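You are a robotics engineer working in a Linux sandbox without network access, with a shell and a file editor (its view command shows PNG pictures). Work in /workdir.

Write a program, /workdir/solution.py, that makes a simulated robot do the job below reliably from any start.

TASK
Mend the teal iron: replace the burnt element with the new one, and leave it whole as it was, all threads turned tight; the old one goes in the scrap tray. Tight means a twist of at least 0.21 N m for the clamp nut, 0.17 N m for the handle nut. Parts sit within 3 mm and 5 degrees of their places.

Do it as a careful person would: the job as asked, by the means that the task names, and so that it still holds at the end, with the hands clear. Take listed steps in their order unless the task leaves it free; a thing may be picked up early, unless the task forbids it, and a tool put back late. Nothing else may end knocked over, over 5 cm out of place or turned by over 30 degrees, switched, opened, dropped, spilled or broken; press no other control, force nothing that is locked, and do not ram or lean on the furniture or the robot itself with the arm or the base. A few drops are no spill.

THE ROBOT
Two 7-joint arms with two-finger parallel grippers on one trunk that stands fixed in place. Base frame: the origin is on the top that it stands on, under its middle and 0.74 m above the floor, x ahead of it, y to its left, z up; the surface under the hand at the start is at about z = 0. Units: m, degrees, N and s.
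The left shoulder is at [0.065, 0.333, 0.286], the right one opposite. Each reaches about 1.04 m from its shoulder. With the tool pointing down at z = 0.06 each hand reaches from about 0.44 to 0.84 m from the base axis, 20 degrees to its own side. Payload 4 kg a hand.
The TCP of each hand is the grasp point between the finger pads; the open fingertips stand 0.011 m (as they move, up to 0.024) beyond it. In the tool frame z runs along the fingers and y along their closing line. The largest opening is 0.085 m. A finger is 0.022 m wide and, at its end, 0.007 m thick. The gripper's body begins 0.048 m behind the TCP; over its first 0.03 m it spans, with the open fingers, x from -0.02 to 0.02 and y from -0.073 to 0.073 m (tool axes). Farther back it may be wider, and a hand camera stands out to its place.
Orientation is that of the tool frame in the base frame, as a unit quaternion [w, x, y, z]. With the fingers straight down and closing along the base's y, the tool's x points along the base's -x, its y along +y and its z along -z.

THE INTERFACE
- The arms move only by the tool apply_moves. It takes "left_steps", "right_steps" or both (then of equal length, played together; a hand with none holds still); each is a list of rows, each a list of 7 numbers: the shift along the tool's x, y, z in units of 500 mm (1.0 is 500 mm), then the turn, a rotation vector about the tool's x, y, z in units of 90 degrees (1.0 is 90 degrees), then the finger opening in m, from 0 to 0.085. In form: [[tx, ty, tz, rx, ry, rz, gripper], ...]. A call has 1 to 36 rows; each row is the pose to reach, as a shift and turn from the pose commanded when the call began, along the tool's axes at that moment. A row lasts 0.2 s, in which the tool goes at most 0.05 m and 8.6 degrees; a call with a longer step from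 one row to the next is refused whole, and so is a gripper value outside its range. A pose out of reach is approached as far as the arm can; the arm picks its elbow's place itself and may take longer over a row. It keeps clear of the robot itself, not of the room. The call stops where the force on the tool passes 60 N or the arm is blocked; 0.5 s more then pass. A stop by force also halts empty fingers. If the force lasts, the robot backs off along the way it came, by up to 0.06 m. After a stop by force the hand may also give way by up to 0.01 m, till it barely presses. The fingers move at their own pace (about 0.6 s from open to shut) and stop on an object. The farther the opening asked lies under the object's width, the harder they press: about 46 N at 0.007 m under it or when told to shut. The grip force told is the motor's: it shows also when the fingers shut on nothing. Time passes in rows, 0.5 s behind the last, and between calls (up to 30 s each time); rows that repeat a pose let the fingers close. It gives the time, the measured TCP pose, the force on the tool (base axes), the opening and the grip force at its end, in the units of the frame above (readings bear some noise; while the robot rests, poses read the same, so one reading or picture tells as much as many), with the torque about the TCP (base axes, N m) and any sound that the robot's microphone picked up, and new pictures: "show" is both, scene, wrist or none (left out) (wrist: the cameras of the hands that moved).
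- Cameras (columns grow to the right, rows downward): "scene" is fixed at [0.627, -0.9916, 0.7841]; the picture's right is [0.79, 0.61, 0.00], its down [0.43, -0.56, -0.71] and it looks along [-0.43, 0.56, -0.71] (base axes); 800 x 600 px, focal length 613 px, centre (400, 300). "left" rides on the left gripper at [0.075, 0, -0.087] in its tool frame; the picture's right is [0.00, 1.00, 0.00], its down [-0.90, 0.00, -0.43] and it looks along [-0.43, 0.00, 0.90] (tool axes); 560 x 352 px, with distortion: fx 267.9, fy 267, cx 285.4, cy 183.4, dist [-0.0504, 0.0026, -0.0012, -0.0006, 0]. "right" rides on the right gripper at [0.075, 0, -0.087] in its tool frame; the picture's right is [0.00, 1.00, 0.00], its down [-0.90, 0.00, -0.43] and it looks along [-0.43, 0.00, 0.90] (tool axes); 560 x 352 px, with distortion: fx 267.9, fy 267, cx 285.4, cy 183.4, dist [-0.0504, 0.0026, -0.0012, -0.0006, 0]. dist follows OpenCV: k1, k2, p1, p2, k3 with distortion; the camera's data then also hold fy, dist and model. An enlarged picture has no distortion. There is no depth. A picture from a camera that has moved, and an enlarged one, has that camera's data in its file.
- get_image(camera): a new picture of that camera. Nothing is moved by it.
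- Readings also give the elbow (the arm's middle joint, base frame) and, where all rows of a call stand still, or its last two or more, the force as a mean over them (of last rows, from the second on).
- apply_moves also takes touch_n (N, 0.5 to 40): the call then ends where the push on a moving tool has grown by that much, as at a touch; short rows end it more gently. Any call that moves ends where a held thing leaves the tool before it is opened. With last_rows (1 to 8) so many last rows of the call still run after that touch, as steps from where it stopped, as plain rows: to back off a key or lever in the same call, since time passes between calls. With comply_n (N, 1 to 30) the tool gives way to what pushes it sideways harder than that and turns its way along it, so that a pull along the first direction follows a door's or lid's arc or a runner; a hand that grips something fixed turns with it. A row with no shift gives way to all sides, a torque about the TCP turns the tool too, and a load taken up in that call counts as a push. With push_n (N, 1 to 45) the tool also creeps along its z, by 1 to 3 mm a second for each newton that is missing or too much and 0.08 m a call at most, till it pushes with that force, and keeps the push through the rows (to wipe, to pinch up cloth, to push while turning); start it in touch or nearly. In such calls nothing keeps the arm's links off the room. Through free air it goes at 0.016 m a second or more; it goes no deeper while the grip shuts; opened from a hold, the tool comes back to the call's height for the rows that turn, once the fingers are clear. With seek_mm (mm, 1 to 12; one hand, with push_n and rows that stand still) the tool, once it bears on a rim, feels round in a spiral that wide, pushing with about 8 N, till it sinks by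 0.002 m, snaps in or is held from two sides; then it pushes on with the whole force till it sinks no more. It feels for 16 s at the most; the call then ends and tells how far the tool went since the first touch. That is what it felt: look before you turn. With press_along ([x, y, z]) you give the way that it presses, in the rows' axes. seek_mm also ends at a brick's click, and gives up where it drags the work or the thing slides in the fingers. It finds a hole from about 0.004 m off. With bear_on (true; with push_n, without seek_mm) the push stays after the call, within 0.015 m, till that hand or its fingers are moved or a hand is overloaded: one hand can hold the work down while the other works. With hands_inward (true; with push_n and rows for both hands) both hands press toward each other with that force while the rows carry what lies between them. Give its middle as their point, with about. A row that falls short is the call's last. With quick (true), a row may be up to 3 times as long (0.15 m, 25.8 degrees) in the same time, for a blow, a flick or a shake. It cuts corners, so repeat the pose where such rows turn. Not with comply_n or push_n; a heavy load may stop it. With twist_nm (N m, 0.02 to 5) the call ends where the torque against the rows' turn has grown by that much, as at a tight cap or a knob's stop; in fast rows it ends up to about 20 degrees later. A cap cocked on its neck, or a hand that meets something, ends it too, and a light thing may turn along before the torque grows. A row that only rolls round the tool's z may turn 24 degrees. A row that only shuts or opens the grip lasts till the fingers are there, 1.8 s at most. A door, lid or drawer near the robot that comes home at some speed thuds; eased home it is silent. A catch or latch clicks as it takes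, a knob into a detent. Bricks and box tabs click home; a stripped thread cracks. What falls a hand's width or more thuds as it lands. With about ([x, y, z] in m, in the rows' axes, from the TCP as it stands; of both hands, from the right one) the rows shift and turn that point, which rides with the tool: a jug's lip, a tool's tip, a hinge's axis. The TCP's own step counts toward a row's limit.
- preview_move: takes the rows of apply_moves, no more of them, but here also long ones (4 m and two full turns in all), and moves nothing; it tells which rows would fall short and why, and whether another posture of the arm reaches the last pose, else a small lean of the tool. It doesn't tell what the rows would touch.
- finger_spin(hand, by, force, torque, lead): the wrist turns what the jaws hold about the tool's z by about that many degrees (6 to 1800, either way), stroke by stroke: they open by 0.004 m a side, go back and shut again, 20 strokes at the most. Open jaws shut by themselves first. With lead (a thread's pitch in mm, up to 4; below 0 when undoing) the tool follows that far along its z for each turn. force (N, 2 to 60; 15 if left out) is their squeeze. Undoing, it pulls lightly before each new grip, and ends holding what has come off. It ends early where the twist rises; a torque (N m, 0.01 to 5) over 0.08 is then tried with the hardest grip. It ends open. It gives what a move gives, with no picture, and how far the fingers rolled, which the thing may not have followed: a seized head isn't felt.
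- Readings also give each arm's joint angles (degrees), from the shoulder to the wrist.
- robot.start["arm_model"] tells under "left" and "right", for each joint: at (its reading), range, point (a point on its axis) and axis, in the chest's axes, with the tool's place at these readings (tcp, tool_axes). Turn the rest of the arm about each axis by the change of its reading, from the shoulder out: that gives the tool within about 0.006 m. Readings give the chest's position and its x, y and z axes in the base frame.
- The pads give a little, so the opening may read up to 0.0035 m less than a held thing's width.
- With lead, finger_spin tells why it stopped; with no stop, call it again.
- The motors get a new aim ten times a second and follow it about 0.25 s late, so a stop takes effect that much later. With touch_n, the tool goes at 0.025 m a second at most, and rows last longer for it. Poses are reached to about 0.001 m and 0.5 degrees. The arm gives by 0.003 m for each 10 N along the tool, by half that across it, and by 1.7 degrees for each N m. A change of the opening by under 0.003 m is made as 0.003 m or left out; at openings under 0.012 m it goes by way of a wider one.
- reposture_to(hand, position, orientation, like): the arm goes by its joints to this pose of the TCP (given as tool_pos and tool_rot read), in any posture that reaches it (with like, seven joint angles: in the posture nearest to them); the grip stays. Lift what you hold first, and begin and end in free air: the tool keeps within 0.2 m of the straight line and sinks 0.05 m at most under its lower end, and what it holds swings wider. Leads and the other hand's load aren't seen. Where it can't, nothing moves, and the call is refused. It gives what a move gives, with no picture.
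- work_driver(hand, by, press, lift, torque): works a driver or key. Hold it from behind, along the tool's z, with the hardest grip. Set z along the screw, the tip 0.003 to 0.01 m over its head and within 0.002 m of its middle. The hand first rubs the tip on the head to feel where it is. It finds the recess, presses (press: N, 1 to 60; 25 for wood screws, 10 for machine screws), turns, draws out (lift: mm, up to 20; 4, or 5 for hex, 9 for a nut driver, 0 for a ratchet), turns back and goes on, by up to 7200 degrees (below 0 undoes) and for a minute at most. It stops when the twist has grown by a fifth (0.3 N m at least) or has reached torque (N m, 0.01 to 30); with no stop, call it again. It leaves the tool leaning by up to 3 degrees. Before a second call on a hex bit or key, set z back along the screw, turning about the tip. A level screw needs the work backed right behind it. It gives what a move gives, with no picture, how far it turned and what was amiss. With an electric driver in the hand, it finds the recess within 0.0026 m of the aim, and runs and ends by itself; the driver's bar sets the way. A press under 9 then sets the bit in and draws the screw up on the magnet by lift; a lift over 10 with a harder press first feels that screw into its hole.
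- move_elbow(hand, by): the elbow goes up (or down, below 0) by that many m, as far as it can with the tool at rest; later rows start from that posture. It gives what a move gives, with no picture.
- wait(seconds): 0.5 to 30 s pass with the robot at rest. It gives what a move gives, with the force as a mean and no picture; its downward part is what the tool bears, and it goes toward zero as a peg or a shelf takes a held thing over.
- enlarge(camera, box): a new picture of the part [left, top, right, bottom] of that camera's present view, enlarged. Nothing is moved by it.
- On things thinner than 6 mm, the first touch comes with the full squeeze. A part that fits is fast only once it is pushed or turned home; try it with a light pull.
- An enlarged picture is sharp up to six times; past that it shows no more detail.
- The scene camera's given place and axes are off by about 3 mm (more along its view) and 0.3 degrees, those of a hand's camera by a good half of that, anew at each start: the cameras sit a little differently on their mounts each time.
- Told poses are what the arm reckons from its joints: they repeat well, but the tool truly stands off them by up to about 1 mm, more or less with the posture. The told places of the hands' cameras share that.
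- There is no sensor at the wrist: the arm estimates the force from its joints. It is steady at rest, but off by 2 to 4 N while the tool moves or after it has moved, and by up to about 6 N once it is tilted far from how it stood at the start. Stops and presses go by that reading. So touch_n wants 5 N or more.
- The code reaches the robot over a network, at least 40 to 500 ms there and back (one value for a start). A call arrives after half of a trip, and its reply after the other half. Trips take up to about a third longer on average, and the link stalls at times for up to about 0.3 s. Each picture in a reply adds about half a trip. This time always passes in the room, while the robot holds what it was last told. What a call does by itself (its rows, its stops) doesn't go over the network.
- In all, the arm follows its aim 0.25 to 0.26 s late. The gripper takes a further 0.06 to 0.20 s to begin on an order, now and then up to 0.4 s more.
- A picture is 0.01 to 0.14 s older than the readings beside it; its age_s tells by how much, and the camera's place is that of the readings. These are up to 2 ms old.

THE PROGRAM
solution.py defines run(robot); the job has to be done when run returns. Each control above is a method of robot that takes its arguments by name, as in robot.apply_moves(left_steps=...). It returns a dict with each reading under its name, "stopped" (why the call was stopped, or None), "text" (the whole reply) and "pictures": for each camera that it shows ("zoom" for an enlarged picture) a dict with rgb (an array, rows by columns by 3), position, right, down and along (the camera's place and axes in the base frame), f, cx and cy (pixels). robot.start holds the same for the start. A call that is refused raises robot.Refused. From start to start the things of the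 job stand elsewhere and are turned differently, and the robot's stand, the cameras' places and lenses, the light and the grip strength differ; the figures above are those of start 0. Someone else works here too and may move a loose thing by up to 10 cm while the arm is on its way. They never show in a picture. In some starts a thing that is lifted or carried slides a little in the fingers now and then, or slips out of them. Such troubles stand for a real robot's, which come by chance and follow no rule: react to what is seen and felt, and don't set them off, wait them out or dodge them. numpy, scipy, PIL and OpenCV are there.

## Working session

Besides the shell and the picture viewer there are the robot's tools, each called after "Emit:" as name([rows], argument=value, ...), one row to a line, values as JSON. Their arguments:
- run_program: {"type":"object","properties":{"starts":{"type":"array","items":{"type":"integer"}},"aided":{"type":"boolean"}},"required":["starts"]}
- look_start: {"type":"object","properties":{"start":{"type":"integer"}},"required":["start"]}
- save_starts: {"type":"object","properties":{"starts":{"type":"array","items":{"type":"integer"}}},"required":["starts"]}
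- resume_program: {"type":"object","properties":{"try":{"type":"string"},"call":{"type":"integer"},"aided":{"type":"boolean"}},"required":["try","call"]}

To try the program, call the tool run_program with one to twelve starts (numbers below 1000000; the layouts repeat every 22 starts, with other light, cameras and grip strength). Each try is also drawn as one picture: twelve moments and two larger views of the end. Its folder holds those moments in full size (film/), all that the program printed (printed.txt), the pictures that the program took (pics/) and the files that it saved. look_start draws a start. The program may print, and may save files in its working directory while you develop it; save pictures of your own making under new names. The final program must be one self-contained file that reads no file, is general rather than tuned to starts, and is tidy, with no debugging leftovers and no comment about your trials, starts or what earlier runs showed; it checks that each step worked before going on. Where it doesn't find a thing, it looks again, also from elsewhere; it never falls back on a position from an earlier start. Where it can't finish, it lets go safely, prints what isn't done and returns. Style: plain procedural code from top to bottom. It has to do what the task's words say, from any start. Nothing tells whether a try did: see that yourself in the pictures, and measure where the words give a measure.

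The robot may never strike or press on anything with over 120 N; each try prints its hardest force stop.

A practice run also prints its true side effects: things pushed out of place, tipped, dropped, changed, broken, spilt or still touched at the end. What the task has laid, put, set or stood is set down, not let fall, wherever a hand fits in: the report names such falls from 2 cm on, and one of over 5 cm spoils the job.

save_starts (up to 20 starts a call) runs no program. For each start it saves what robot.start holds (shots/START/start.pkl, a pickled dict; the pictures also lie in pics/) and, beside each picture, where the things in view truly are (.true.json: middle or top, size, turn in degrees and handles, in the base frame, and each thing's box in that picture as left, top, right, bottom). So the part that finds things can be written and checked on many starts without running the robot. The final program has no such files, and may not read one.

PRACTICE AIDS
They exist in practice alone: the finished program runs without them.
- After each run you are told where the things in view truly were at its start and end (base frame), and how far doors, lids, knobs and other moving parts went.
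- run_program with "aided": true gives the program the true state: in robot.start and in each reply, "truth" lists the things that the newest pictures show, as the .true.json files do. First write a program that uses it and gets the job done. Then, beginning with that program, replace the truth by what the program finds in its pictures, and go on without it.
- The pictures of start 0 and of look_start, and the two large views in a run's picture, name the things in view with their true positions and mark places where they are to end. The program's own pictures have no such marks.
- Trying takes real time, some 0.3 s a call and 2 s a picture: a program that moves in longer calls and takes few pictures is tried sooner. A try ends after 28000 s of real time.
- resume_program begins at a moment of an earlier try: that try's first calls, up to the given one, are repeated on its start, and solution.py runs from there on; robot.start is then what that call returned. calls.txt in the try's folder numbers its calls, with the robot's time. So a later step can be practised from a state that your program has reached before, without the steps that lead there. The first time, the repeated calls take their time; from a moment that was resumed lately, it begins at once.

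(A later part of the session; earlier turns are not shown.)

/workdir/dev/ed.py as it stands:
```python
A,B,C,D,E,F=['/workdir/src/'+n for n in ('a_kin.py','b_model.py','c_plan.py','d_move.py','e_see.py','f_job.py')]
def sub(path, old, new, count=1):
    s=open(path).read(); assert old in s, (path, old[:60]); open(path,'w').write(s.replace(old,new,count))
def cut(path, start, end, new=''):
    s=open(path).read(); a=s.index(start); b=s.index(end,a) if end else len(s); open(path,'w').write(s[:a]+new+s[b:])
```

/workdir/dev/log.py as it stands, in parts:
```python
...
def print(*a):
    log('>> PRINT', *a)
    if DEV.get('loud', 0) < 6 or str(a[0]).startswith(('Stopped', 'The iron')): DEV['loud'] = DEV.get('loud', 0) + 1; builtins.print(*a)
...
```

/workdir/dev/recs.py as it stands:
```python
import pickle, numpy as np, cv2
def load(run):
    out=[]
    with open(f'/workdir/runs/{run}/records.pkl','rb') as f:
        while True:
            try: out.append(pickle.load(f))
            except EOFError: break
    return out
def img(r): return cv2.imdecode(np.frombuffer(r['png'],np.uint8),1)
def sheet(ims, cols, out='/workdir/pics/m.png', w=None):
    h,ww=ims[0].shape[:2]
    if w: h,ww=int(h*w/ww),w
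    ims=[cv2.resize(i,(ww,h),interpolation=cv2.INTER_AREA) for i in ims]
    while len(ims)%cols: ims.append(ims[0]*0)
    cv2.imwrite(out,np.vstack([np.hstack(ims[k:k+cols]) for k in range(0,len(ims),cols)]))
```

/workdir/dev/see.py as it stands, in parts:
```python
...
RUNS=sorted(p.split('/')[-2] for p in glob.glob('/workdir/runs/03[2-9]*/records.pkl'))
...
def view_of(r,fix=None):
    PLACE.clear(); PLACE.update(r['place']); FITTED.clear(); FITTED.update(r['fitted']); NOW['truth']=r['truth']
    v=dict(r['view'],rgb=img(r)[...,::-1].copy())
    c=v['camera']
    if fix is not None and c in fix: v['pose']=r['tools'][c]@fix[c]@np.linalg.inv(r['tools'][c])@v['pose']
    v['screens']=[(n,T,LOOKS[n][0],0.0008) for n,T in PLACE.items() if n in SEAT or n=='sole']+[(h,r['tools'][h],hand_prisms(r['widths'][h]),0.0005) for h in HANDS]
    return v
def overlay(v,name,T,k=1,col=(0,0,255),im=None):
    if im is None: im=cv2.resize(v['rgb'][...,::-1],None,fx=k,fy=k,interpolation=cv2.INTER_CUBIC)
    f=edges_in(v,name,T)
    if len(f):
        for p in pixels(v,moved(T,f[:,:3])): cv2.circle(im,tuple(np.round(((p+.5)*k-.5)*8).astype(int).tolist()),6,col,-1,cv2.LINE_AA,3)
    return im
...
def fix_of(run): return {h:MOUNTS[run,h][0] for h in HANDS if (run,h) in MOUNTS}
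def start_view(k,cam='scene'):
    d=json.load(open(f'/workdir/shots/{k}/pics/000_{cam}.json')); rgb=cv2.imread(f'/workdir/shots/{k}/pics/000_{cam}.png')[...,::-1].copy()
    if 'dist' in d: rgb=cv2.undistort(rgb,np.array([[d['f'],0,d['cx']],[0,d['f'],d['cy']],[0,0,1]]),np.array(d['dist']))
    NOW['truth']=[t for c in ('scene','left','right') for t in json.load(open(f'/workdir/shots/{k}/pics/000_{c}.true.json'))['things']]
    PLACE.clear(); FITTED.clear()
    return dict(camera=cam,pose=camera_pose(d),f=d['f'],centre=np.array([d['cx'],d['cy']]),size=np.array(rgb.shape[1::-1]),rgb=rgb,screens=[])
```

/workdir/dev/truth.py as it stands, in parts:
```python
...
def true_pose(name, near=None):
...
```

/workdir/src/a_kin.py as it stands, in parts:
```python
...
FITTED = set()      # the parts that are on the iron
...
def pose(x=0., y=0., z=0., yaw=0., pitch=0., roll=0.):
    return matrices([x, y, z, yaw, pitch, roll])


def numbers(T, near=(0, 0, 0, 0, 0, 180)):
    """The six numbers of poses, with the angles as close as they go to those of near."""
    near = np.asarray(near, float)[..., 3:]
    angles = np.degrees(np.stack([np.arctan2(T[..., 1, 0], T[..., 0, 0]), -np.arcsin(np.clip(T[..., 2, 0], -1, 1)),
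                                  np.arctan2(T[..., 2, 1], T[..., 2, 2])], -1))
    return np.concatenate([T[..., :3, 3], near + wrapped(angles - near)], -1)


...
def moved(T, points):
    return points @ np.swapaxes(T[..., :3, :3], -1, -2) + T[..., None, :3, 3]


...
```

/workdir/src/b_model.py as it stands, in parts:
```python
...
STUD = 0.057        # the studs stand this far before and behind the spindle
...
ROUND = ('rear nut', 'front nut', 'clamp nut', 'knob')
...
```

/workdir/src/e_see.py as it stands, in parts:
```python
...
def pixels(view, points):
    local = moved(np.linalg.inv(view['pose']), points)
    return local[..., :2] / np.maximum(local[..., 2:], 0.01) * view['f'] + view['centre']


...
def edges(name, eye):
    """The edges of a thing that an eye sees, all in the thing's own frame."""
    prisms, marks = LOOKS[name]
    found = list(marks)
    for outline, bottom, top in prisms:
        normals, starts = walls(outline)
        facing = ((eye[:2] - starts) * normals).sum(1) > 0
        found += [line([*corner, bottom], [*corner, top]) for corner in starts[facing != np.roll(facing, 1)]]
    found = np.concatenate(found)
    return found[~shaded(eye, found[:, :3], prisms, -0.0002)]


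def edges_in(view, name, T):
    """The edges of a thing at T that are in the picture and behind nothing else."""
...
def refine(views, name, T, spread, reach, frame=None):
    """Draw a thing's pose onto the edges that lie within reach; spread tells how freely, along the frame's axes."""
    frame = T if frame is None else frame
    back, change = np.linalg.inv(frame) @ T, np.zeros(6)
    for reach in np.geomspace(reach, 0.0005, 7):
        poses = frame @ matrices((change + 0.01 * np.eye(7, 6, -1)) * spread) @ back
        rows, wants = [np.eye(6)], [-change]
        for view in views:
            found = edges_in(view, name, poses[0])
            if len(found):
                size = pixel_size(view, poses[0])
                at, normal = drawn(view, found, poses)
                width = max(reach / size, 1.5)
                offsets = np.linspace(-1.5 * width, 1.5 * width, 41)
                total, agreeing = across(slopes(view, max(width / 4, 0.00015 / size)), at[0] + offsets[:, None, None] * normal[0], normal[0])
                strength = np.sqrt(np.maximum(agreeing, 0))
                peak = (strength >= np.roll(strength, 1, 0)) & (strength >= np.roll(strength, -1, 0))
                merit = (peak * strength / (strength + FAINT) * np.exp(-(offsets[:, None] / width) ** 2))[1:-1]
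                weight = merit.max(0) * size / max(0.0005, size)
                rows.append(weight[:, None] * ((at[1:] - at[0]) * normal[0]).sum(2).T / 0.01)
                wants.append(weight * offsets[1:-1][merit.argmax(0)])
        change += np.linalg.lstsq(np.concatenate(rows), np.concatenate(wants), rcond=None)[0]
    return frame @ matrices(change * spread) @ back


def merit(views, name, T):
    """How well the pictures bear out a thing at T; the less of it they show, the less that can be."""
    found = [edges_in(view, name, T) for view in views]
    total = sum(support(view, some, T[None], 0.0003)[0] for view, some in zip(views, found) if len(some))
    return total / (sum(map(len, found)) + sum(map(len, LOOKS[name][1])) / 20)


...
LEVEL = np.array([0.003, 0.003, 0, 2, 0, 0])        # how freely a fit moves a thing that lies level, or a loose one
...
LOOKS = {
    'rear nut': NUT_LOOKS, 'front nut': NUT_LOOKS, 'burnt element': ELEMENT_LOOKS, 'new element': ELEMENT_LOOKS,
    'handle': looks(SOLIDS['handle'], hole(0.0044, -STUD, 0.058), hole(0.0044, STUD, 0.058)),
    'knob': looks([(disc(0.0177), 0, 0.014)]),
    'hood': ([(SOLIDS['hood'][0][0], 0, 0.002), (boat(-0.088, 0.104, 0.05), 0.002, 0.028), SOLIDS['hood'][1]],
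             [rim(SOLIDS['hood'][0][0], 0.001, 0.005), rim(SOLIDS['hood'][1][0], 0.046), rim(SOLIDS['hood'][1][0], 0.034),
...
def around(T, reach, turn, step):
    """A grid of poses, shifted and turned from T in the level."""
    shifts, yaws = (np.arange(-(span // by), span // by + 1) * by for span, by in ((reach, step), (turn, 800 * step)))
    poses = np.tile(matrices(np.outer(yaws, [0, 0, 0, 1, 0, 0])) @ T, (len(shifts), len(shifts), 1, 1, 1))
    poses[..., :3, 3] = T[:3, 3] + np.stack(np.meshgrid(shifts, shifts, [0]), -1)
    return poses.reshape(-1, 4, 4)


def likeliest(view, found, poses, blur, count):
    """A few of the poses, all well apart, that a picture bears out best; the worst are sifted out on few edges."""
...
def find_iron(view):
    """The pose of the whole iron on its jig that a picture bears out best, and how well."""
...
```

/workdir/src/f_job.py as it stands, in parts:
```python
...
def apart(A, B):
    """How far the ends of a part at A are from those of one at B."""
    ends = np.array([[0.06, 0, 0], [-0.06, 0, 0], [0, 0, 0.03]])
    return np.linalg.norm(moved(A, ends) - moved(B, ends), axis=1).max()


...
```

```bash
cd /workdir && cat >> src/e_see.py <<'E'


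def fitted(view, name, T, reach=0.006, turn=4, spread=None):
    """The pose near T that fits a picture best, and how well."""
    step = max(reach / 6, 0.0005)
    poses = likeliest(view, edges_in(view, name, T), around(T, reach, turn * (name not in ROUND), step), step / 2, 2)
    spread = (LEVEL if spread is None else spread) * [1, 1, 1, name not in ROUND, 1, 1]
    fits = [refine([view], name, T, spread, 2 * step) for T in poses] or [T]
    return max(((merit([view], name, T), T) for T in fits), key=lambda pair: pair[0])


def searched(view, name, T, reach, turn=180):
    """Some poses within reach of T, and lying as it does, at which a picture may show a thing."""
    found = edges(name, moved(np.linalg.inv(T), T[None, :3, 3] + [0, 0, 2])[0])
    step = 0.003 if name in ROUND else 0.005
    return likeliest(view, found, around(T, reach, turn * (name not in ROUND), step), step / 2, 4)
E
python - <<'E'
exec(open('dev/ed.py').read())
sub(E,'''    frame = T if frame is None else frame
''','''    frame = pose(*T[:3, 3]) if frame is None else frame
''')
sub(E,'''    prisms, marks = LOOKS[name]
    found = list(marks)''','''    prisms, marks = LOOKS[name]
    found = list(marks)''')
E
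cat > dev/z.py <<'E'
from see import *
def err(A,B,sym=360):
    d=numbers(np.linalg.inv(A)@B,(0,)*6); return '(%.0f %.0f %.0f)'%(d[0]*1000,d[1]*1000,(d[3]+sym/2)%sym-sym/2)
for k in map(int,sys.argv[1:]):
    out=[]
    v=start_view(k); S=true_pose('hood')[0]; S=S@pose(z=-S[2,3]); S=find_iron(v)[1] if 0 else S
    for name,guess,reach,turn in (('tray',pose(-0.22,0,0,90),0.12,90),('new element',pose(0.22),0.16,180),('leaflet',pose(0,0.3),0.14,20)):
        t=time.time(); T0=true_pose(name,(S@guess)[:3,3])[0]
        c=[fitted(v,name,T,0.008) for T in searched(v,name,S@guess,reach,turn)]; c.sort(key=lambda p:-p[0])
        far=[m for m,T in c if apart(T,c[0][1])>0.015]
        out.append('%s %.2f/%.2f %s %.1fs'%(name[:4],c[0][0],far[0] if far else 0,'?' if T0 is None else err(T0,c[0][1],180 if name=='tray' else 360),time.time()-t))
    print(k,' | '.join(out),flush=True)
E
(python dev/z.py $(seq 0 21) > /tmp/a.txt &  python dev/z.py $(seq 100 119) > /tmp/b.txt; wait); cat /tmp/a.txt /tmp/b.txt
```

```text
0 tray 0.78/0.00 (6 -2 -0) 3.0s | new  0.67/0.00 (-2 6 0) 4.1s | leaf 0.60/0.35 (6 8 -1) 0.9s
1 tray 0.45/0.42 (-3 -3 -1) 1.8s | new  0.67/0.00 (0 -5 0) 4.4s | leaf 0.49/0.00 (-1 -2 -0) 0.8s
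2 tray 0.35/0.00 (120 -19 -68) 1.4s | new  0.74/0.29 (-2 -3 1) 3.9s | leaf 0.69/0.52 ? 0.8s
3 tray 0.80/0.00 (7 -2 0) 1.9s | new  0.67/0.00 (-3 -12 -1) 3.6s | leaf 0.78/0.00 (13 12 -0) 0.7s
4 tray 0.79/0.00 (-1 1 0) 1.5s | new  0.68/0.00 (-2 -1 0) 3.4s | leaf 0.70/0.00 (-4 -9 0) 1.0s
5 tray 0.84/0.00 (0 -3 0) 2.2s | new  0.67/0.38 (-3 -8 0) 3.7s | leaf 0.71/0.00 (7 3 -2) 0.8s
6 tray 0.74/0.50 (4 8 -0) 1.8s | new  0.72/0.00 (7 1 0) 3.4s | leaf 0.53/0.00 ? 0.7s
7 tray 0.78/0.58 (2 5 1) 4.1s | new  0.65/0.00 (4 -4 0) 5.7s | leaf 0.67/0.51 (-7 -5 1) 1.1s
8 tray 0.34/0.33 ? 2.0s | new  0.60/0.00 (6 -2 -0) 4.5s | leaf 0.88/0.00 ? 0.7s
9 tray 0.30/0.27 (6 -32 -20) 1.8s | new  0.63/0.31 (-1 2 0) 4.5s | leaf 0.84/0.00 ? 0.9s
10 tray 0.73/0.00 (-2 6 -0) 1.7s | new  0.31/0.27 (-5 -3 -0) 4.5s | leaf 0.52/0.35 (-7 -2 0) 0.9s
11 tray 0.64/0.48 (-0 -1 -1) 1.7s | new  0.63/0.22 (-2 2 -0) 4.5s | leaf 0.57/0.00 (-1 1 1) 1.0s
12 tray 0.42/0.40 (-40 55 84) 1.8s | new  0.56/0.26 (4 2 -0) 4.1s | leaf 0.72/0.49 ? 0.9s
13 tray 0.80/0.67 (4 4 0) 1.8s | new  0.65/0.00 (-3 1 1) 3.6s | leaf 0.70/0.00 (4 8 -2) 0.9s
14 tray 0.81/0.00 (2 -1 -0) 1.8s | new  0.73/0.00 (-1 -3 -0) 4.5s | leaf 0.53/0.00 (4 1 0) 0.8s
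15 tray 0.77/0.00 (4 1 -1) 1.9s | new  0.70/0.00 (-1 1 -1) 4.2s | leaf 0.58/0.00 (4 3 -1) 0.9s
16 tray 0.82/0.00 (2 4 0) 1.8s | new  0.65/0.00 (-3 -2 1) 4.3s | leaf 0.64/0.00 (-0 5 0) 0.8s
17 tray 0.73/0.59 (-3 9 -0) 1.6s | new  0.68/0.30 (-6 -5 1) 4.3s | leaf 0.39/0.36 ? 0.8s
18 tray 0.49/0.39 (-17 -16 -1) 1.7s | new  0.60/0.31 (-11 -8 0) 3.8s | leaf 0.41/0.35 ? 0.9s
19 tray 0.73/0.49 (-5 12 1) 1.6s | new  0.70/0.00 (-3 8 1) 3.4s | leaf 0.41/0.00 ? 0.7s
20 tray 0.77/0.45 (1 4 1) 1.5s | new  0.59/0.36 (2 5 -0) 4.0s | leaf 0.53/0.00 ? 0.9s
21 tray 0.83/0.58 (-2 2 0) 2.5s | new  0.67/0.38 (0 4 -0) 5.0s | leaf 0.67/0.00 (0 -12 -0) 0.9s
100 tray 0.33/0.30 (66 8 -15) 1.8s | new  0.67/0.00 (0 -3 -1) 3.8s | leaf 0.70/0.00 ? 0.8s
101 tray 0.77/0.59 (-4 -6 1) 1.6s | new  0.71/0.00 (6 1 1) 3.4s | leaf 0.60/0.00 (5 -3 -0) 1.1s
102 tray 0.81/0.64 (4 -1 -0) 1.7s | new  0.73/0.40 (4 -3 0) 4.0s | leaf 0.64/0.00 (4 2 -1) 1.0s
103 tray 0.76/0.00 (5 0 -0) 2.3s | new  0.73/0.00 (1 -2 -1) 3.7s | leaf 0.62/0.00 (-1 -5 0) 0.8s
104 tray 0.85/0.00 (8 6 -0) 1.6s | new  0.68/0.34 (-10 -6 1) 4.2s | leaf 0.55/0.00 ? 0.8s
105 tray 0.81/0.00 (-0 5 -1) 2.3s | new  0.65/0.00 (-7 -3 -0) 5.0s | leaf 0.64/0.49 ? 1.0s
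106 tray 0.51/0.00 (11 13 -2) 1.6s | new  0.56/0.39 (6 8 0) 3.3s | leaf 0.53/0.46 ? 0.6s
107 tray 0.77/0.62 (4 -7 0) 1.7s | new  0.58/0.34 (0 -17 0) 4.8s | leaf 0.63/0.43 ? 0.9s
108 tray 0.35/0.25 (-5 3 2) 2.7s | new  0.70/0.30 (-3 1 0) 4.4s | leaf 0.38/0.00 ? 0.8s
109 tray 0.76/0.61 (5 -2 0) 1.7s | new  0.65/0.27 (1 -6 -0) 3.7s | leaf 0.46/0.27 (-4 10 -0) 0.8s
110 tray 0.75/0.00 (3 -5 -0) 1.7s | new  0.73/0.00 (3 9 1) 4.0s | leaf 0.62/0.00 (8 4 -1) 0.9s
111 tray 0.77/0.65 (1 -1 -0) 1.8s | new  0.75/0.34 (-1 -2 -0) 3.7s | leaf 0.49/0.00 (-2 2 1) 1.0s
112 tray 0.76/0.48 (-9 -3 -1) 1.7s | new  0.57/0.42 (-5 -14 -1) 3.7s | leaf 0.66/0.00 ? 0.9s
113 tray 0.71/0.52 (12 8 1) 2.0s | new  0.68/0.00 (13 -9 -0) 4.2s | leaf 0.78/0.00 (-5 16 -1) 1.0s
114 tray 0.75/0.61 (-8 9 0) 2.0s | new  0.66/0.00 (11 10 0) 4.2s | leaf 0.65/0.61 (-16 -14 1) 1.2s
115 tray 0.74/0.57 (-2 -0 1) 2.0s | new  0.67/0.27 (-3 1 0) 4.3s | leaf 0.65/0.00 (-5 0 0) 0.9s
116 tray 0.74/0.00 (8 -2 -0) 2.0s | new  0.73/0.00 (-4 -9 -0) 4.4s | leaf 0.63/0.53 (3 13 0) 0.9s
117 tray 0.81/0.00 (6 -0 0) 1.8s | new  0.70/0.00 (-2 -4 -0) 3.8s | leaf 0.73/0.00 (3 -0 -0) 1.0s
118 tray 0.34/0.30 (24 22 -36) 2.0s | new  0.76/0.00 (-0 1 -0) 3.7s | leaf 0.71/0.00 ? 0.8s
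119 tray 0.70/0.00 (12 7 -0) 1.8s | new  0.58/0.44 (-4 9 0) 4.0s | leaf 0.53/0.00 ? 0.9s
```

```bash
cd /workdir && cat > dev/t_sight.py <<'E'
from see import *
rng=np.random.default_rng(1); rows=[]
for run in RUNS[int(sys.argv[1])::2]:
    R=load(run); fix=fix_of(run); last=None; seen={}
    for i,r in enumerate(R):
        n=r['name']
        if r['kind']!='sight' or r['view']['camera'] not in fix: continue
        key=(n,n in r['fitted'],len(r['fitted'])); seen[key]=seen.get(key,0)+1
        if seen[key]>2 or n=='sole': continue
        v=view_of(r,fix); T0,t=true_pose(n)
        if T0 is None or t.get('tilt',0)>2: continue
        jobs=[(n,T0)]
        if n in FITTED and n not in ROUND and true_pose('sole')[0] is not None: jobs.append(('sole',true_pose('sole')[0]))
        for nm,T0 in jobs:
            t0=time.time()
            m,T=fitted(v,nm,T0@pose(*rng.uniform(-.003,.003,2),0,rng.uniform(-2,2)*(nm not in ROUND))); dt=time.time()-t0
            a=rng.uniform(0,6.3); mf,Tf=fitted(v,nm,T0@pose(.02*np.cos(a),.02*np.sin(a),0,8))
            d=numbers(np.linalg.inv(T0)@T,(0,)*6)
            rows.append((run,i,nm if nm!='sole' else 'sole/'+n,nm in FITTED,m,mf,d[0]*1000,d[1]*1000,d[3],dt))
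pickle.dump(rows,open(f'/tmp/s{sys.argv[1]}.pkl','wb'))
E
cat > dev/t_rep.py <<'E'
import pickle,numpy as np
rows=sum((pickle.load(open(f'/tmp/s{k}.pkl','rb')) for k in (0,1)),[])
for key in sorted({r[2:4] for r in rows}):
    a=np.array([r[4:] for r in rows if r[2:4]==key])
    print('%-20s %d n=%3d merit min %.2f p10 %.2f med %.2f | false max %.2f p90 %.2f | mean %s sd %s max %s %.1fs'%(*key,len(a),a[:,0].min(),np.percentile(a[:,0],10),np.median(a[:,0]),a[:,1].max(),np.percentile(a[:,1],90),a[:,2:5].mean(0).round(2),a[:,2:5].std(0).round(2),np.abs(a[:,2:5]).max(0).round(1),a[:,5].mean()))
print([(r[0][4:],r[1],r[2],round(r[4],2),round(r[6],1),round(r[7],1)) for r in rows if r[4]<0.36 or max(abs(r[6]),abs(r[7]))>2.2])
E
(python dev/t_sight.py 0 & python dev/t_sight.py 1; wait); python dev/t_rep.py
```

```text
burnt element        0 n= 11 merit min 0.50 p10 0.51 med 0.62 | false max 0.27 p90 0.23 | mean [-0.03  0.06 -0.19] sd [1.33 0.6  0.14] max [2.3 1.  0.4] 0.4s
burnt element        1 n= 11 merit min 0.51 p10 0.55 med 0.61 | false max 0.23 p90 0.22 | mean [ 0.7  -0.11 -0.16] sd [0.97 0.58 0.31] max [2.1 0.9 0.8] 0.4s
clamp nut            0 n= 23 merit min 0.66 p10 0.67 med 0.73 | false max 0.13 p90 0.12 | mean [0.34 0.12 0.  ] sd [0.66 0.91 0.  ] max [1.5 2.1 0. ] 0.4s
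clamp nut            1 n= 24 merit min 0.52 p10 0.61 med 0.76 | false max 0.33 p90 0.21 | mean [ 0.57 -0.18  0.  ] sd [0.5  0.83 0.  ] max [1.4 1.8 0. ] 0.4s
front nut            0 n= 20 merit min 0.43 p10 0.51 med 0.66 | false max 0.13 p90 0.11 | mean [0.21 0.14 0.  ] sd [0.7  1.11 0.  ] max [1.6 3.3 0. ] 0.3s
front nut            1 n= 26 merit min 0.50 p10 0.63 med 0.71 | false max 0.34 p90 0.16 | mean [ 0.16 -0.21  0.  ] sd [0.7  0.93 0.  ] max [1.3 2.3 0. ] 0.3s
handle               0 n= 22 merit min 0.52 p10 0.59 med 0.74 | false max 0.30 p90 0.29 | mean [ 0.69  0.18 -0.01] sd [1.18 0.81 0.32] max [2.7 1.9 0.7] 0.3s
handle               1 n= 20 merit min 0.49 p10 0.59 med 0.66 | false max 0.26 p90 0.24 | mean [ 0.72  0.04 -0.1 ] sd [1.83 0.7  0.46] max [4.4 1.3 1.4] 0.3s
hood                 0 n= 21 merit min 0.55 p10 0.60 med 0.73 | false max 0.27 p90 0.25 | mean [ 0.04  0.07 -0.02] sd [0.69 0.64 0.44] max [1.5 1.3 1.4] 0.4s
hood                 1 n= 21 merit min 0.53 p10 0.62 med 0.70 | false max 0.33 p90 0.26 | mean [ 0.37  0.22 -0.1 ] sd [0.99 0.72 0.39] max [2.5 1.2 1. ] 0.3s
knob                 0 n= 21 merit min 0.39 p10 0.52 med 0.65 | false max 0.22 p90 0.11 | mean [0.14 0.26 0.  ] sd [0.69 0.58 0.  ] max [1.8 1.4 0. ] 0.3s
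knob                 1 n= 22 merit min 0.50 p10 0.55 med 0.62 | false max 0.21 p90 0.17 | mean [0.51 0.18 0.  ] sd [0.89 0.67 0.  ] max [2.5 1.2 0. ] 0.3s
new element          0 n= 19 merit min 0.52 p10 0.56 med 0.68 | false max 0.20 p90 0.14 | mean [ 0.51 -0.13  0.12] sd [0.69 0.92 0.38] max [1.8 2.9 0.8] 0.4s
new element          1 n= 10 merit min 0.48 p10 0.51 med 0.56 | false max 0.20 p90 0.19 | mean [0.75 0.18 0.03] sd [0.73 1.11 0.39] max [1.8 2.9 0.7] 0.4s
plate                0 n= 23 merit min 0.48 p10 0.57 med 0.66 | false max 0.26 p90 0.22 | mean [-0.1   0.05  0.09] sd [0.56 0.47 0.39] max [1.1 0.9 1.4] 0.4s
plate                1 n= 23 merit min 0.31 p10 0.40 med 0.60 | false max 0.34 p90 0.26 | mean [-0.46  0.4  -0.03] sd [0.97 0.72 0.5 ] max [2.2 3.  1.4] 0.3s
rear nut             0 n= 17 merit min 0.54 p10 0.58 med 0.65 | false max 0.11 p90 0.10 | mean [-0.13 -0.07  0.  ] sd [1.01 0.85 0.  ] max [2.2 1.8 0. ] 0.3s
rear nut             1 n= 24 merit min 0.46 p10 0.57 med 0.68 | false max 0.23 p90 0.18 | mean [ 0.23 -0.08  0.  ] sd [0.64 0.89 0.  ] max [1.8 2.1 0. ] 0.3s
sole/burnt element   0 n= 11 merit min 0.46 p10 0.61 med 0.65 | false max 0.28 p90 0.20 | mean [ 0.88 -0.06  0.04] sd [0.86 0.73 0.3 ] max [2.4 1.7 0.6] 0.3s
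sole/handle          0 n= 20 merit min 0.38 p10 0.42 med 0.53 | false max 0.33 p90 0.31 | mean [-0.51  0.19 -0.43] sd [0.86 1.17 0.85] max [2.4 2.7 2.9] 0.3s
sole/hood            0 n= 21 merit min 0.47 p10 0.53 med 0.62 | false max 0.29 p90 0.26 | mean [-0.16  0.01 -0.05] sd [0.71 0.78 0.32] max [2.  1.3 0.6] 0.4s
sole/new element     0 n= 10 merit min 0.51 p10 0.63 med 0.72 | false max 0.30 p90 0.30 | mean [ 0.64  0.25 -0.14] sd [0.91 1.22 0.4 ] max [2.3 3.  0.8] 0.4s
sole/plate           0 n= 23 merit min 0.46 p10 0.51 med 0.68 | false max 0.29 p90 0.24 | mean [0.19 0.27 0.06] sd [0.9  0.74 0.38] max [3.1 1.5 1. ] 0.4s
tray                 0 n= 33 merit min 0.00 p10 0.72 med 0.82 | false max 0.49 p90 0.45 | mean [ 0.78  0.27 -0.04] sd [2.42 1.38 0.97] max [10.4  4.1  3.7] 0.4s
[('start23', 27, 'sole/handle', np.float64(0.38), np.float64(0.1), np.float64(2.4)), ('start23', 45, 'sole/plate', np.float64(0.57), np.float64(3.1), np.float64(-0.8)), ('start23', 63, 'sole/plate', np.float64(0.51), np.float64(2.3), np.float64(-1.2)), ('start25', 54, 'tray', 0.0, np.float64(10.4), np.float64(-4.1)), ('start30', 43, 'handle', np.float64(0.6), np.float64(4.4), np.float64(0.3)), ('start30', 51, 'hood', np.float64(0.64), np.float64(-2.5), np.float64(-0.0)), ('start30', 139, 'handle', np.float64(0.62), np.float64(-3.6), np.float64(0.9)), ('start35', 10, 'tray', np.float64(0.84), np.float64(0.4), np.float64(2.7)), ('start35', 82, 'tray', np.float64(0.71), np.float64(1.7), np.float64(2.3)), ('start3', 54, 'tray', 0.0, np.float64(6.0), np.float64(-0.7)), ('start24', 37, 'handle', np.float64(0.57), np.float64(3.7), np.float64(0.2)), ('start24', 37, 'sole/handle', np.float64(0.42), np.float64(-2.4), np.float64(0.2)), ('start24', 42, 'handle', np.float64(0.53), np.float64(2.6), np.float64(0.0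)), ('start24', 46, 'knob', np.float64(0.61), np.float64(2.5), np.float64(0.3)), ('start24', 70, 'tray', np.float64(0.72), np.float64(-4.2), np.float64(1.4)), ('start24', 71, 'burnt element', np.float64(0.62), np.float64(2.3), np.float64(0.4)), ('start24', 81, 'plate', np.float64(0.31), np.float64(-1.5), np.float64(3.0)), ('start24', 125, 'handle', np.float64(0.52), np.float64(2.7), np.float64(0.8)), ('start28', 21, 'front nut', np.float64(0.74), np.float64(0.9), np.float64(2.3)), ('start28', 45, 'front nut', np.float64(0.69), np.float64(0.9), np.float64(3.3)), ('start28', 47, 'handle', np.float64(0.73), np.float64(2.2), np.float64(0.8)), ('start28', 47, 'sole/handle', np.float64(0.67), np.float64(0.6), np.float64(2.6)), ('start28', 89, 'new element', np.float64(0.65), np.float64(1.8), np.float64(2.9)), ('start28', 91, 'new element', np.float64(0.51), np.float64(1.4), np.float64(2.9)), ('start28', 91, 'sole/new element', np.float64(0.72), np.float64(2.3), np.float64(3.0)), ('start31', 31, 'sole/handle', np.float64(0.54), np.float64(0.3), np.float64(-2.7)), ('start31', 56, 'sole/burnt element', np.float64(0.63), np.float64(2.4), np.float64(0.2)), ('start31', 58, 'tray', np.float64(0.7), np.float64(2.4), np.float64(-0.4)), ('start31', 69, 'plate', np.float64(0.33), np.float64(-1.8), np.float64(0.3)), ('start31', 131, 'handle', np.float64(0.64), np.float64(4.2), np.float64(-0.5)), ('start40', 45, 'plate', np.float64(0.68), np.float64(-2.2), np.float64(0.1)), ('start40', 54, 'tray', np.float64(0.77), np.float64(-2.3), np.float64(-1.7)), ('start40', 55, 'burnt element', np.float64(0.51), np.float64(-2.2), np.float64(-1.0)), ('start43', 10, 'tray', np.float64(0.83), np.float64(0.5), np.float64(2.9)), ('start43', 25, 'front nut', np.float64(0.7), np.float64(0.3), np.float64(-2.3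)), ('start43', 54, 'tray', np.float64(0.74), np.float64(-2.8), np.float64(1.6))]
```

```bash
cd /workdir && cat > dev/z.py <<'E'
from see import *
ims=[]
for run,i in (('033_start30',43),('033_start31',131),('033_start24',37),('033_start24',81),('033_start31',69),('033_start30',139)):
    r=load(run)[i]; v=view_of(r,fix_of(run)); n=r['name']; T0=true_pose(n)[0]
    m,T=fitted(v,n,T0); print(run,i,m,merit([v],n,T0),(numbers(np.linalg.inv(T0)@T,(0,)*6)*[1000,1000,1000,1,1,1]))
    ims.append(overlay(v,n,T,1.75))
sheet(ims,2)
E
python dev/z.py
```

```text
033_start30 43 0.607044546270102 0.5649082500951258 [ 0.41  0.49  0.   -0.54  0.    0.  ]
033_start31 131 0.6397964693604998 0.573083093164919 [ 4.22 -0.5   0.    0.58  0.    0.  ]
033_start24 37 0.591924811430058 0.5888126520760991 [-0.22  0.15  0.    0.16  0.    0.  ]
033_start24 81 0.3219511548240941 0.17888274250914774 [1.06 1.12 0.   1.06 0.   0.  ]
033_start31 69 0.3264975234983804 0.2651463763249581 [-1.78  0.28  0.   -0.59  0.    0.  ]
033_start30 139 0.6245937647349196 0.49551530520112297 [-3.01  0.91  0.   -0.14  0.    0.  ]
```

View /workdir/pics/m.png

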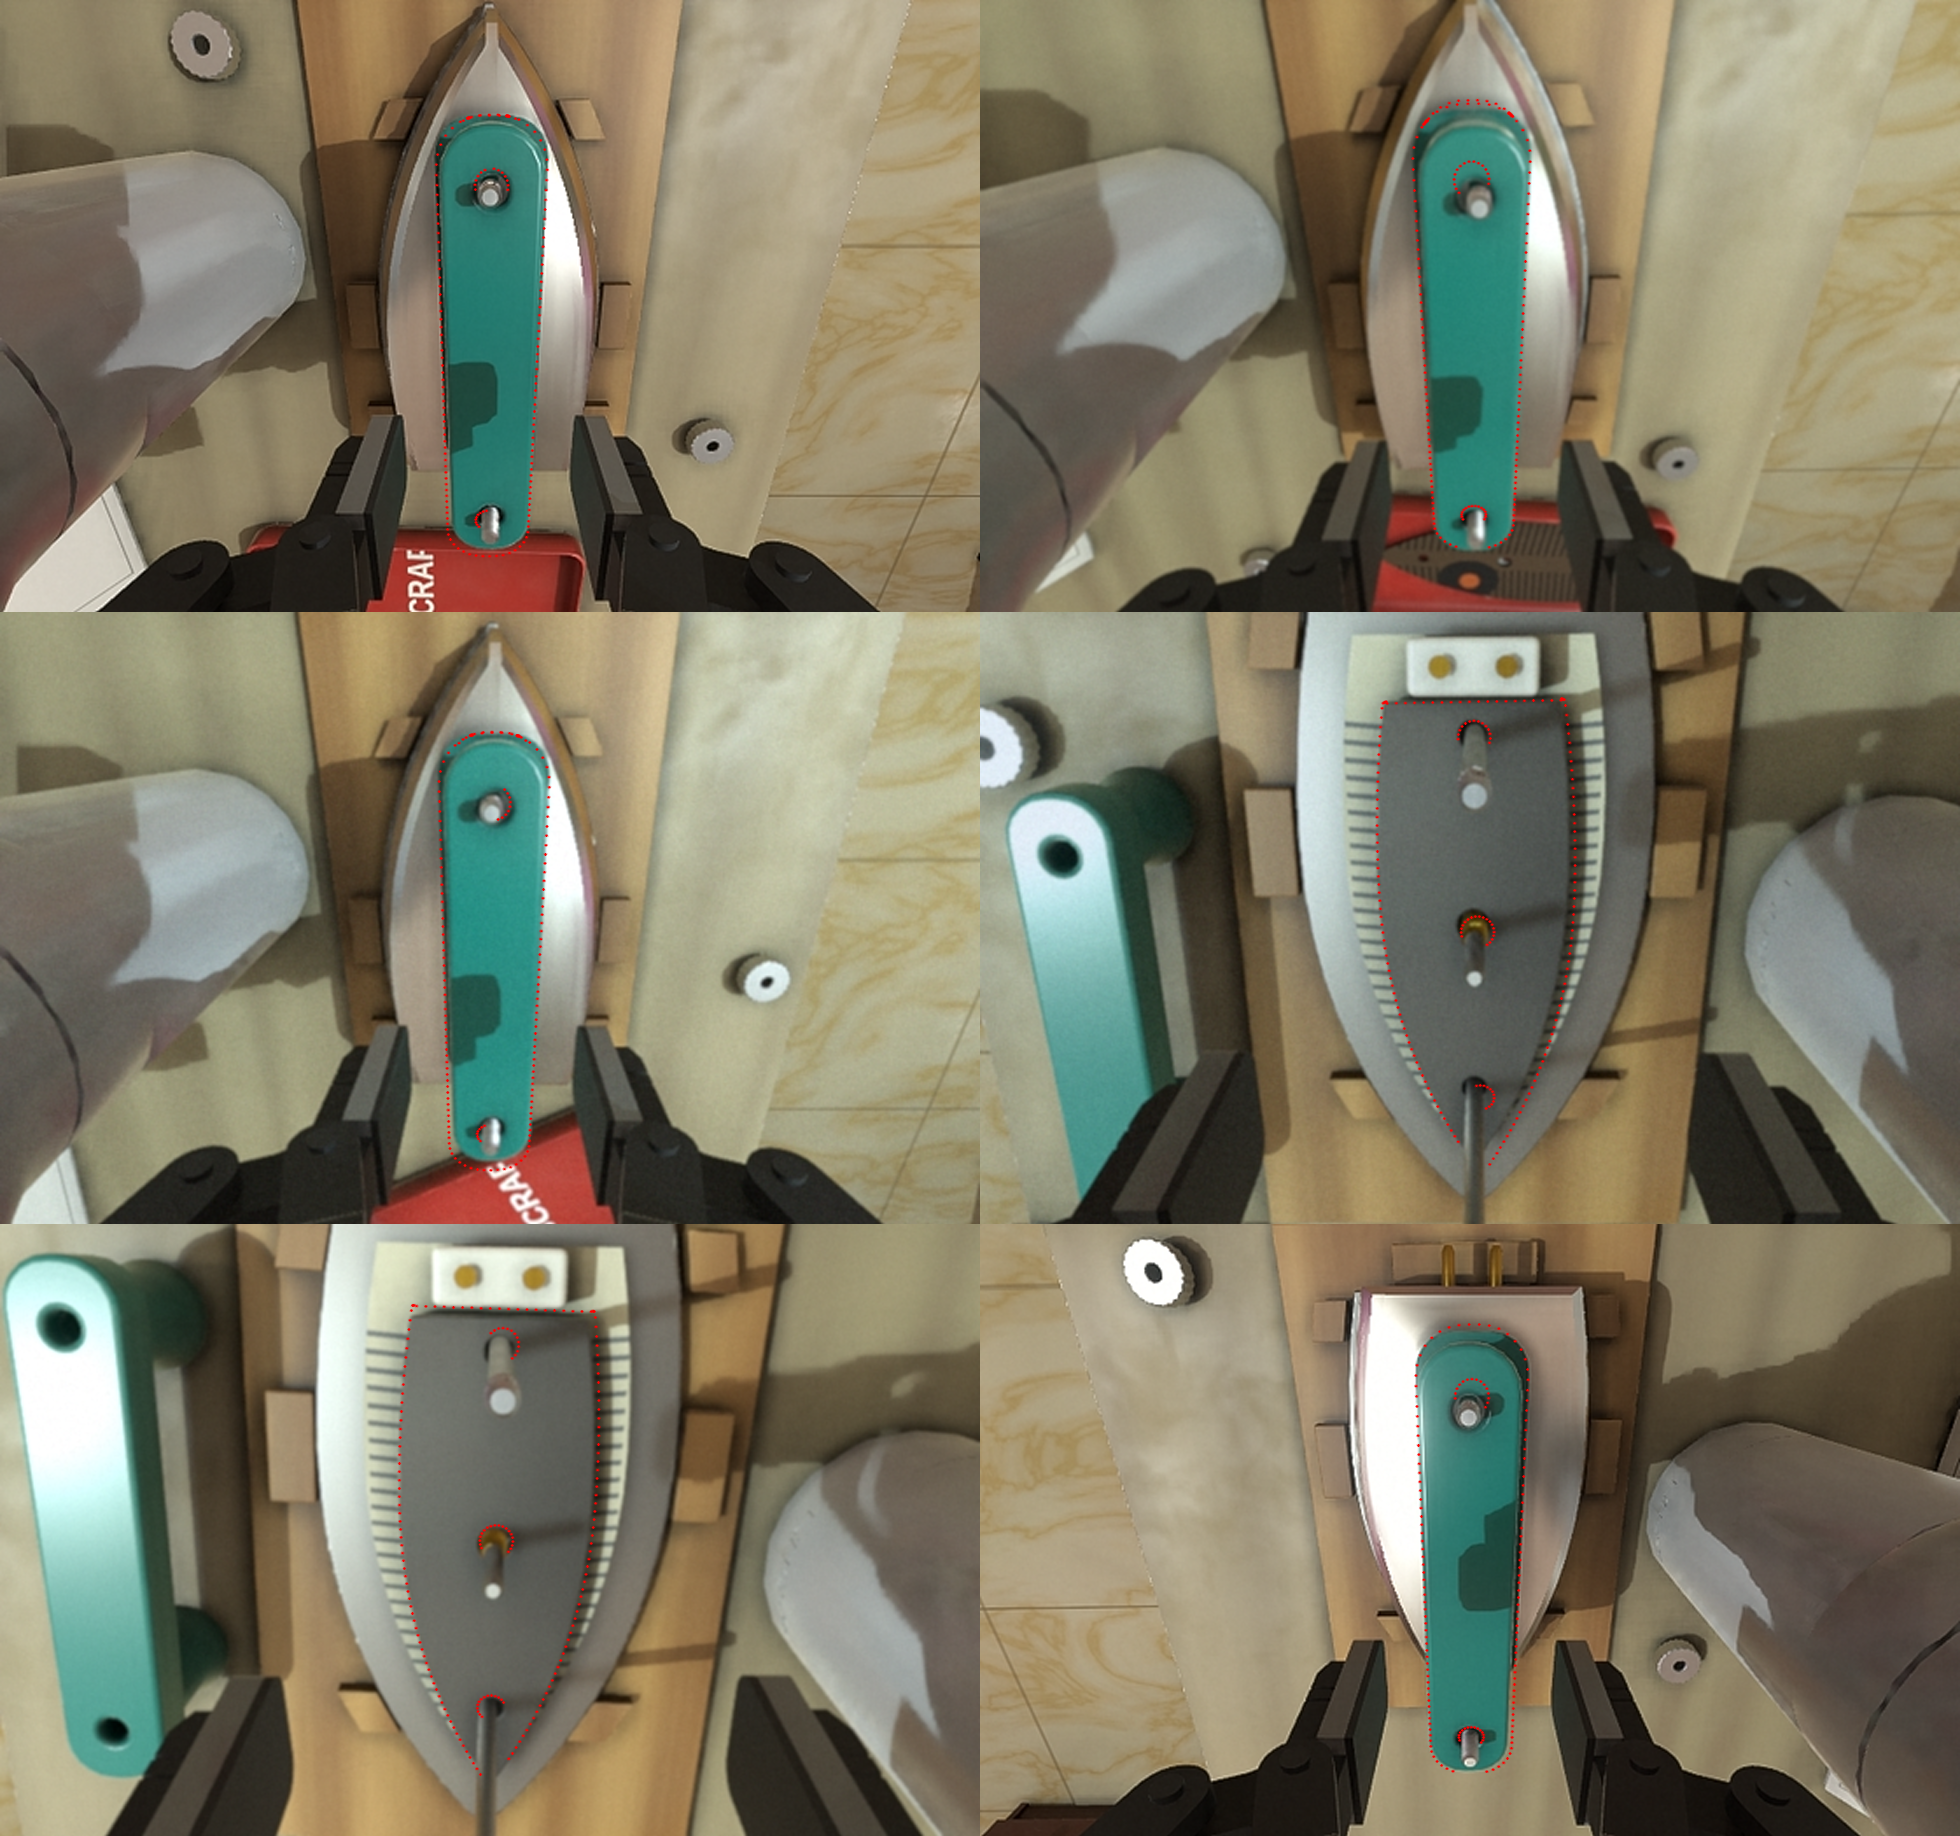

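```bash
cd /workdir && cat > dev/z.py <<'E'
from see import *
ims=[]; rng=np.random.default_rng(0)
for run in RUNS:
  R=load(run); fix=fix_of(run); k=0
  for i,r in enumerate(R):
    if r['kind']=='sight' and r['name']=='handle' and 'handle' in r['fitted'] and r['view']['camera'] in fix and k<1:
        v=view_of(r,fix); T0=true_pose('sole')[0]; k+=1
        m,T=fitted(v,'sole',T0@pose(*rng.uniform(-.002,.002,2)),0.004,2); print(run,i,round(m,2),(numbers(np.linalg.inv(T0)@T,(0,)*6)*[1000,1000,1000,1,1,1]))
        im=overlay(v,'sole',T,5); raw=cv2.resize(v['rgb'][...,::-1],None,fx=5,fy=5,interpolation=cv2.INTER_CUBIC)
        for u in (-STUD,STUD):
            p=pixels(v,moved(T0,np.array([[u,0,0.128]])))[0]*5
            ims+= [cv2.getRectSubPix(x,(240,240),tuple(p)) for x in (raw,im)]
sheet(ims,8)
E
python dev/z.py
```

```text
032_start12 27 0.5 [-0.85  0.12  0.   -0.49  0.    0.  ]
032_start3 27 0.59 [ 0.3   0.69  0.   -0.34  0.    0.  ]
033_start23 27 0.43 [-0.   -1.13  0.    0.66  0.    0.  ]
033_start24 37 0.42 [-2.38  0.25  0.   -0.38  0.    0.  ]
033_start25 27 0.52 [-0.48  0.61  0.    0.04  0.    0.  ]
033_start28 47 0.67 [ 0.61  2.62  0.   -0.68  0.    0.  ]
033_start30 43 0.47 [-1.85  0.36  0.    0.09  0.    0.  ]
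033_start31 31 0.51 [ 1.17 -0.09  0.    0.1   0.    0.  ]
033_start32 41 0.68 [ 0.01 -0.87  0.    0.36  0.    0.  ]
033_start34 27 0.58 [-1.02  0.25  0.    0.34  0.    0.  ]
033_start35 49 0.5 [-1.43 -0.49  0.   -0.    0.    0.  ]
033_start40 27 0.5 [-1.36  0.26  0.   -0.03  0.    0.  ]
033_start43 27 0.57 [-0.83 -0.43  0.    0.24  0.    0.  ]
```

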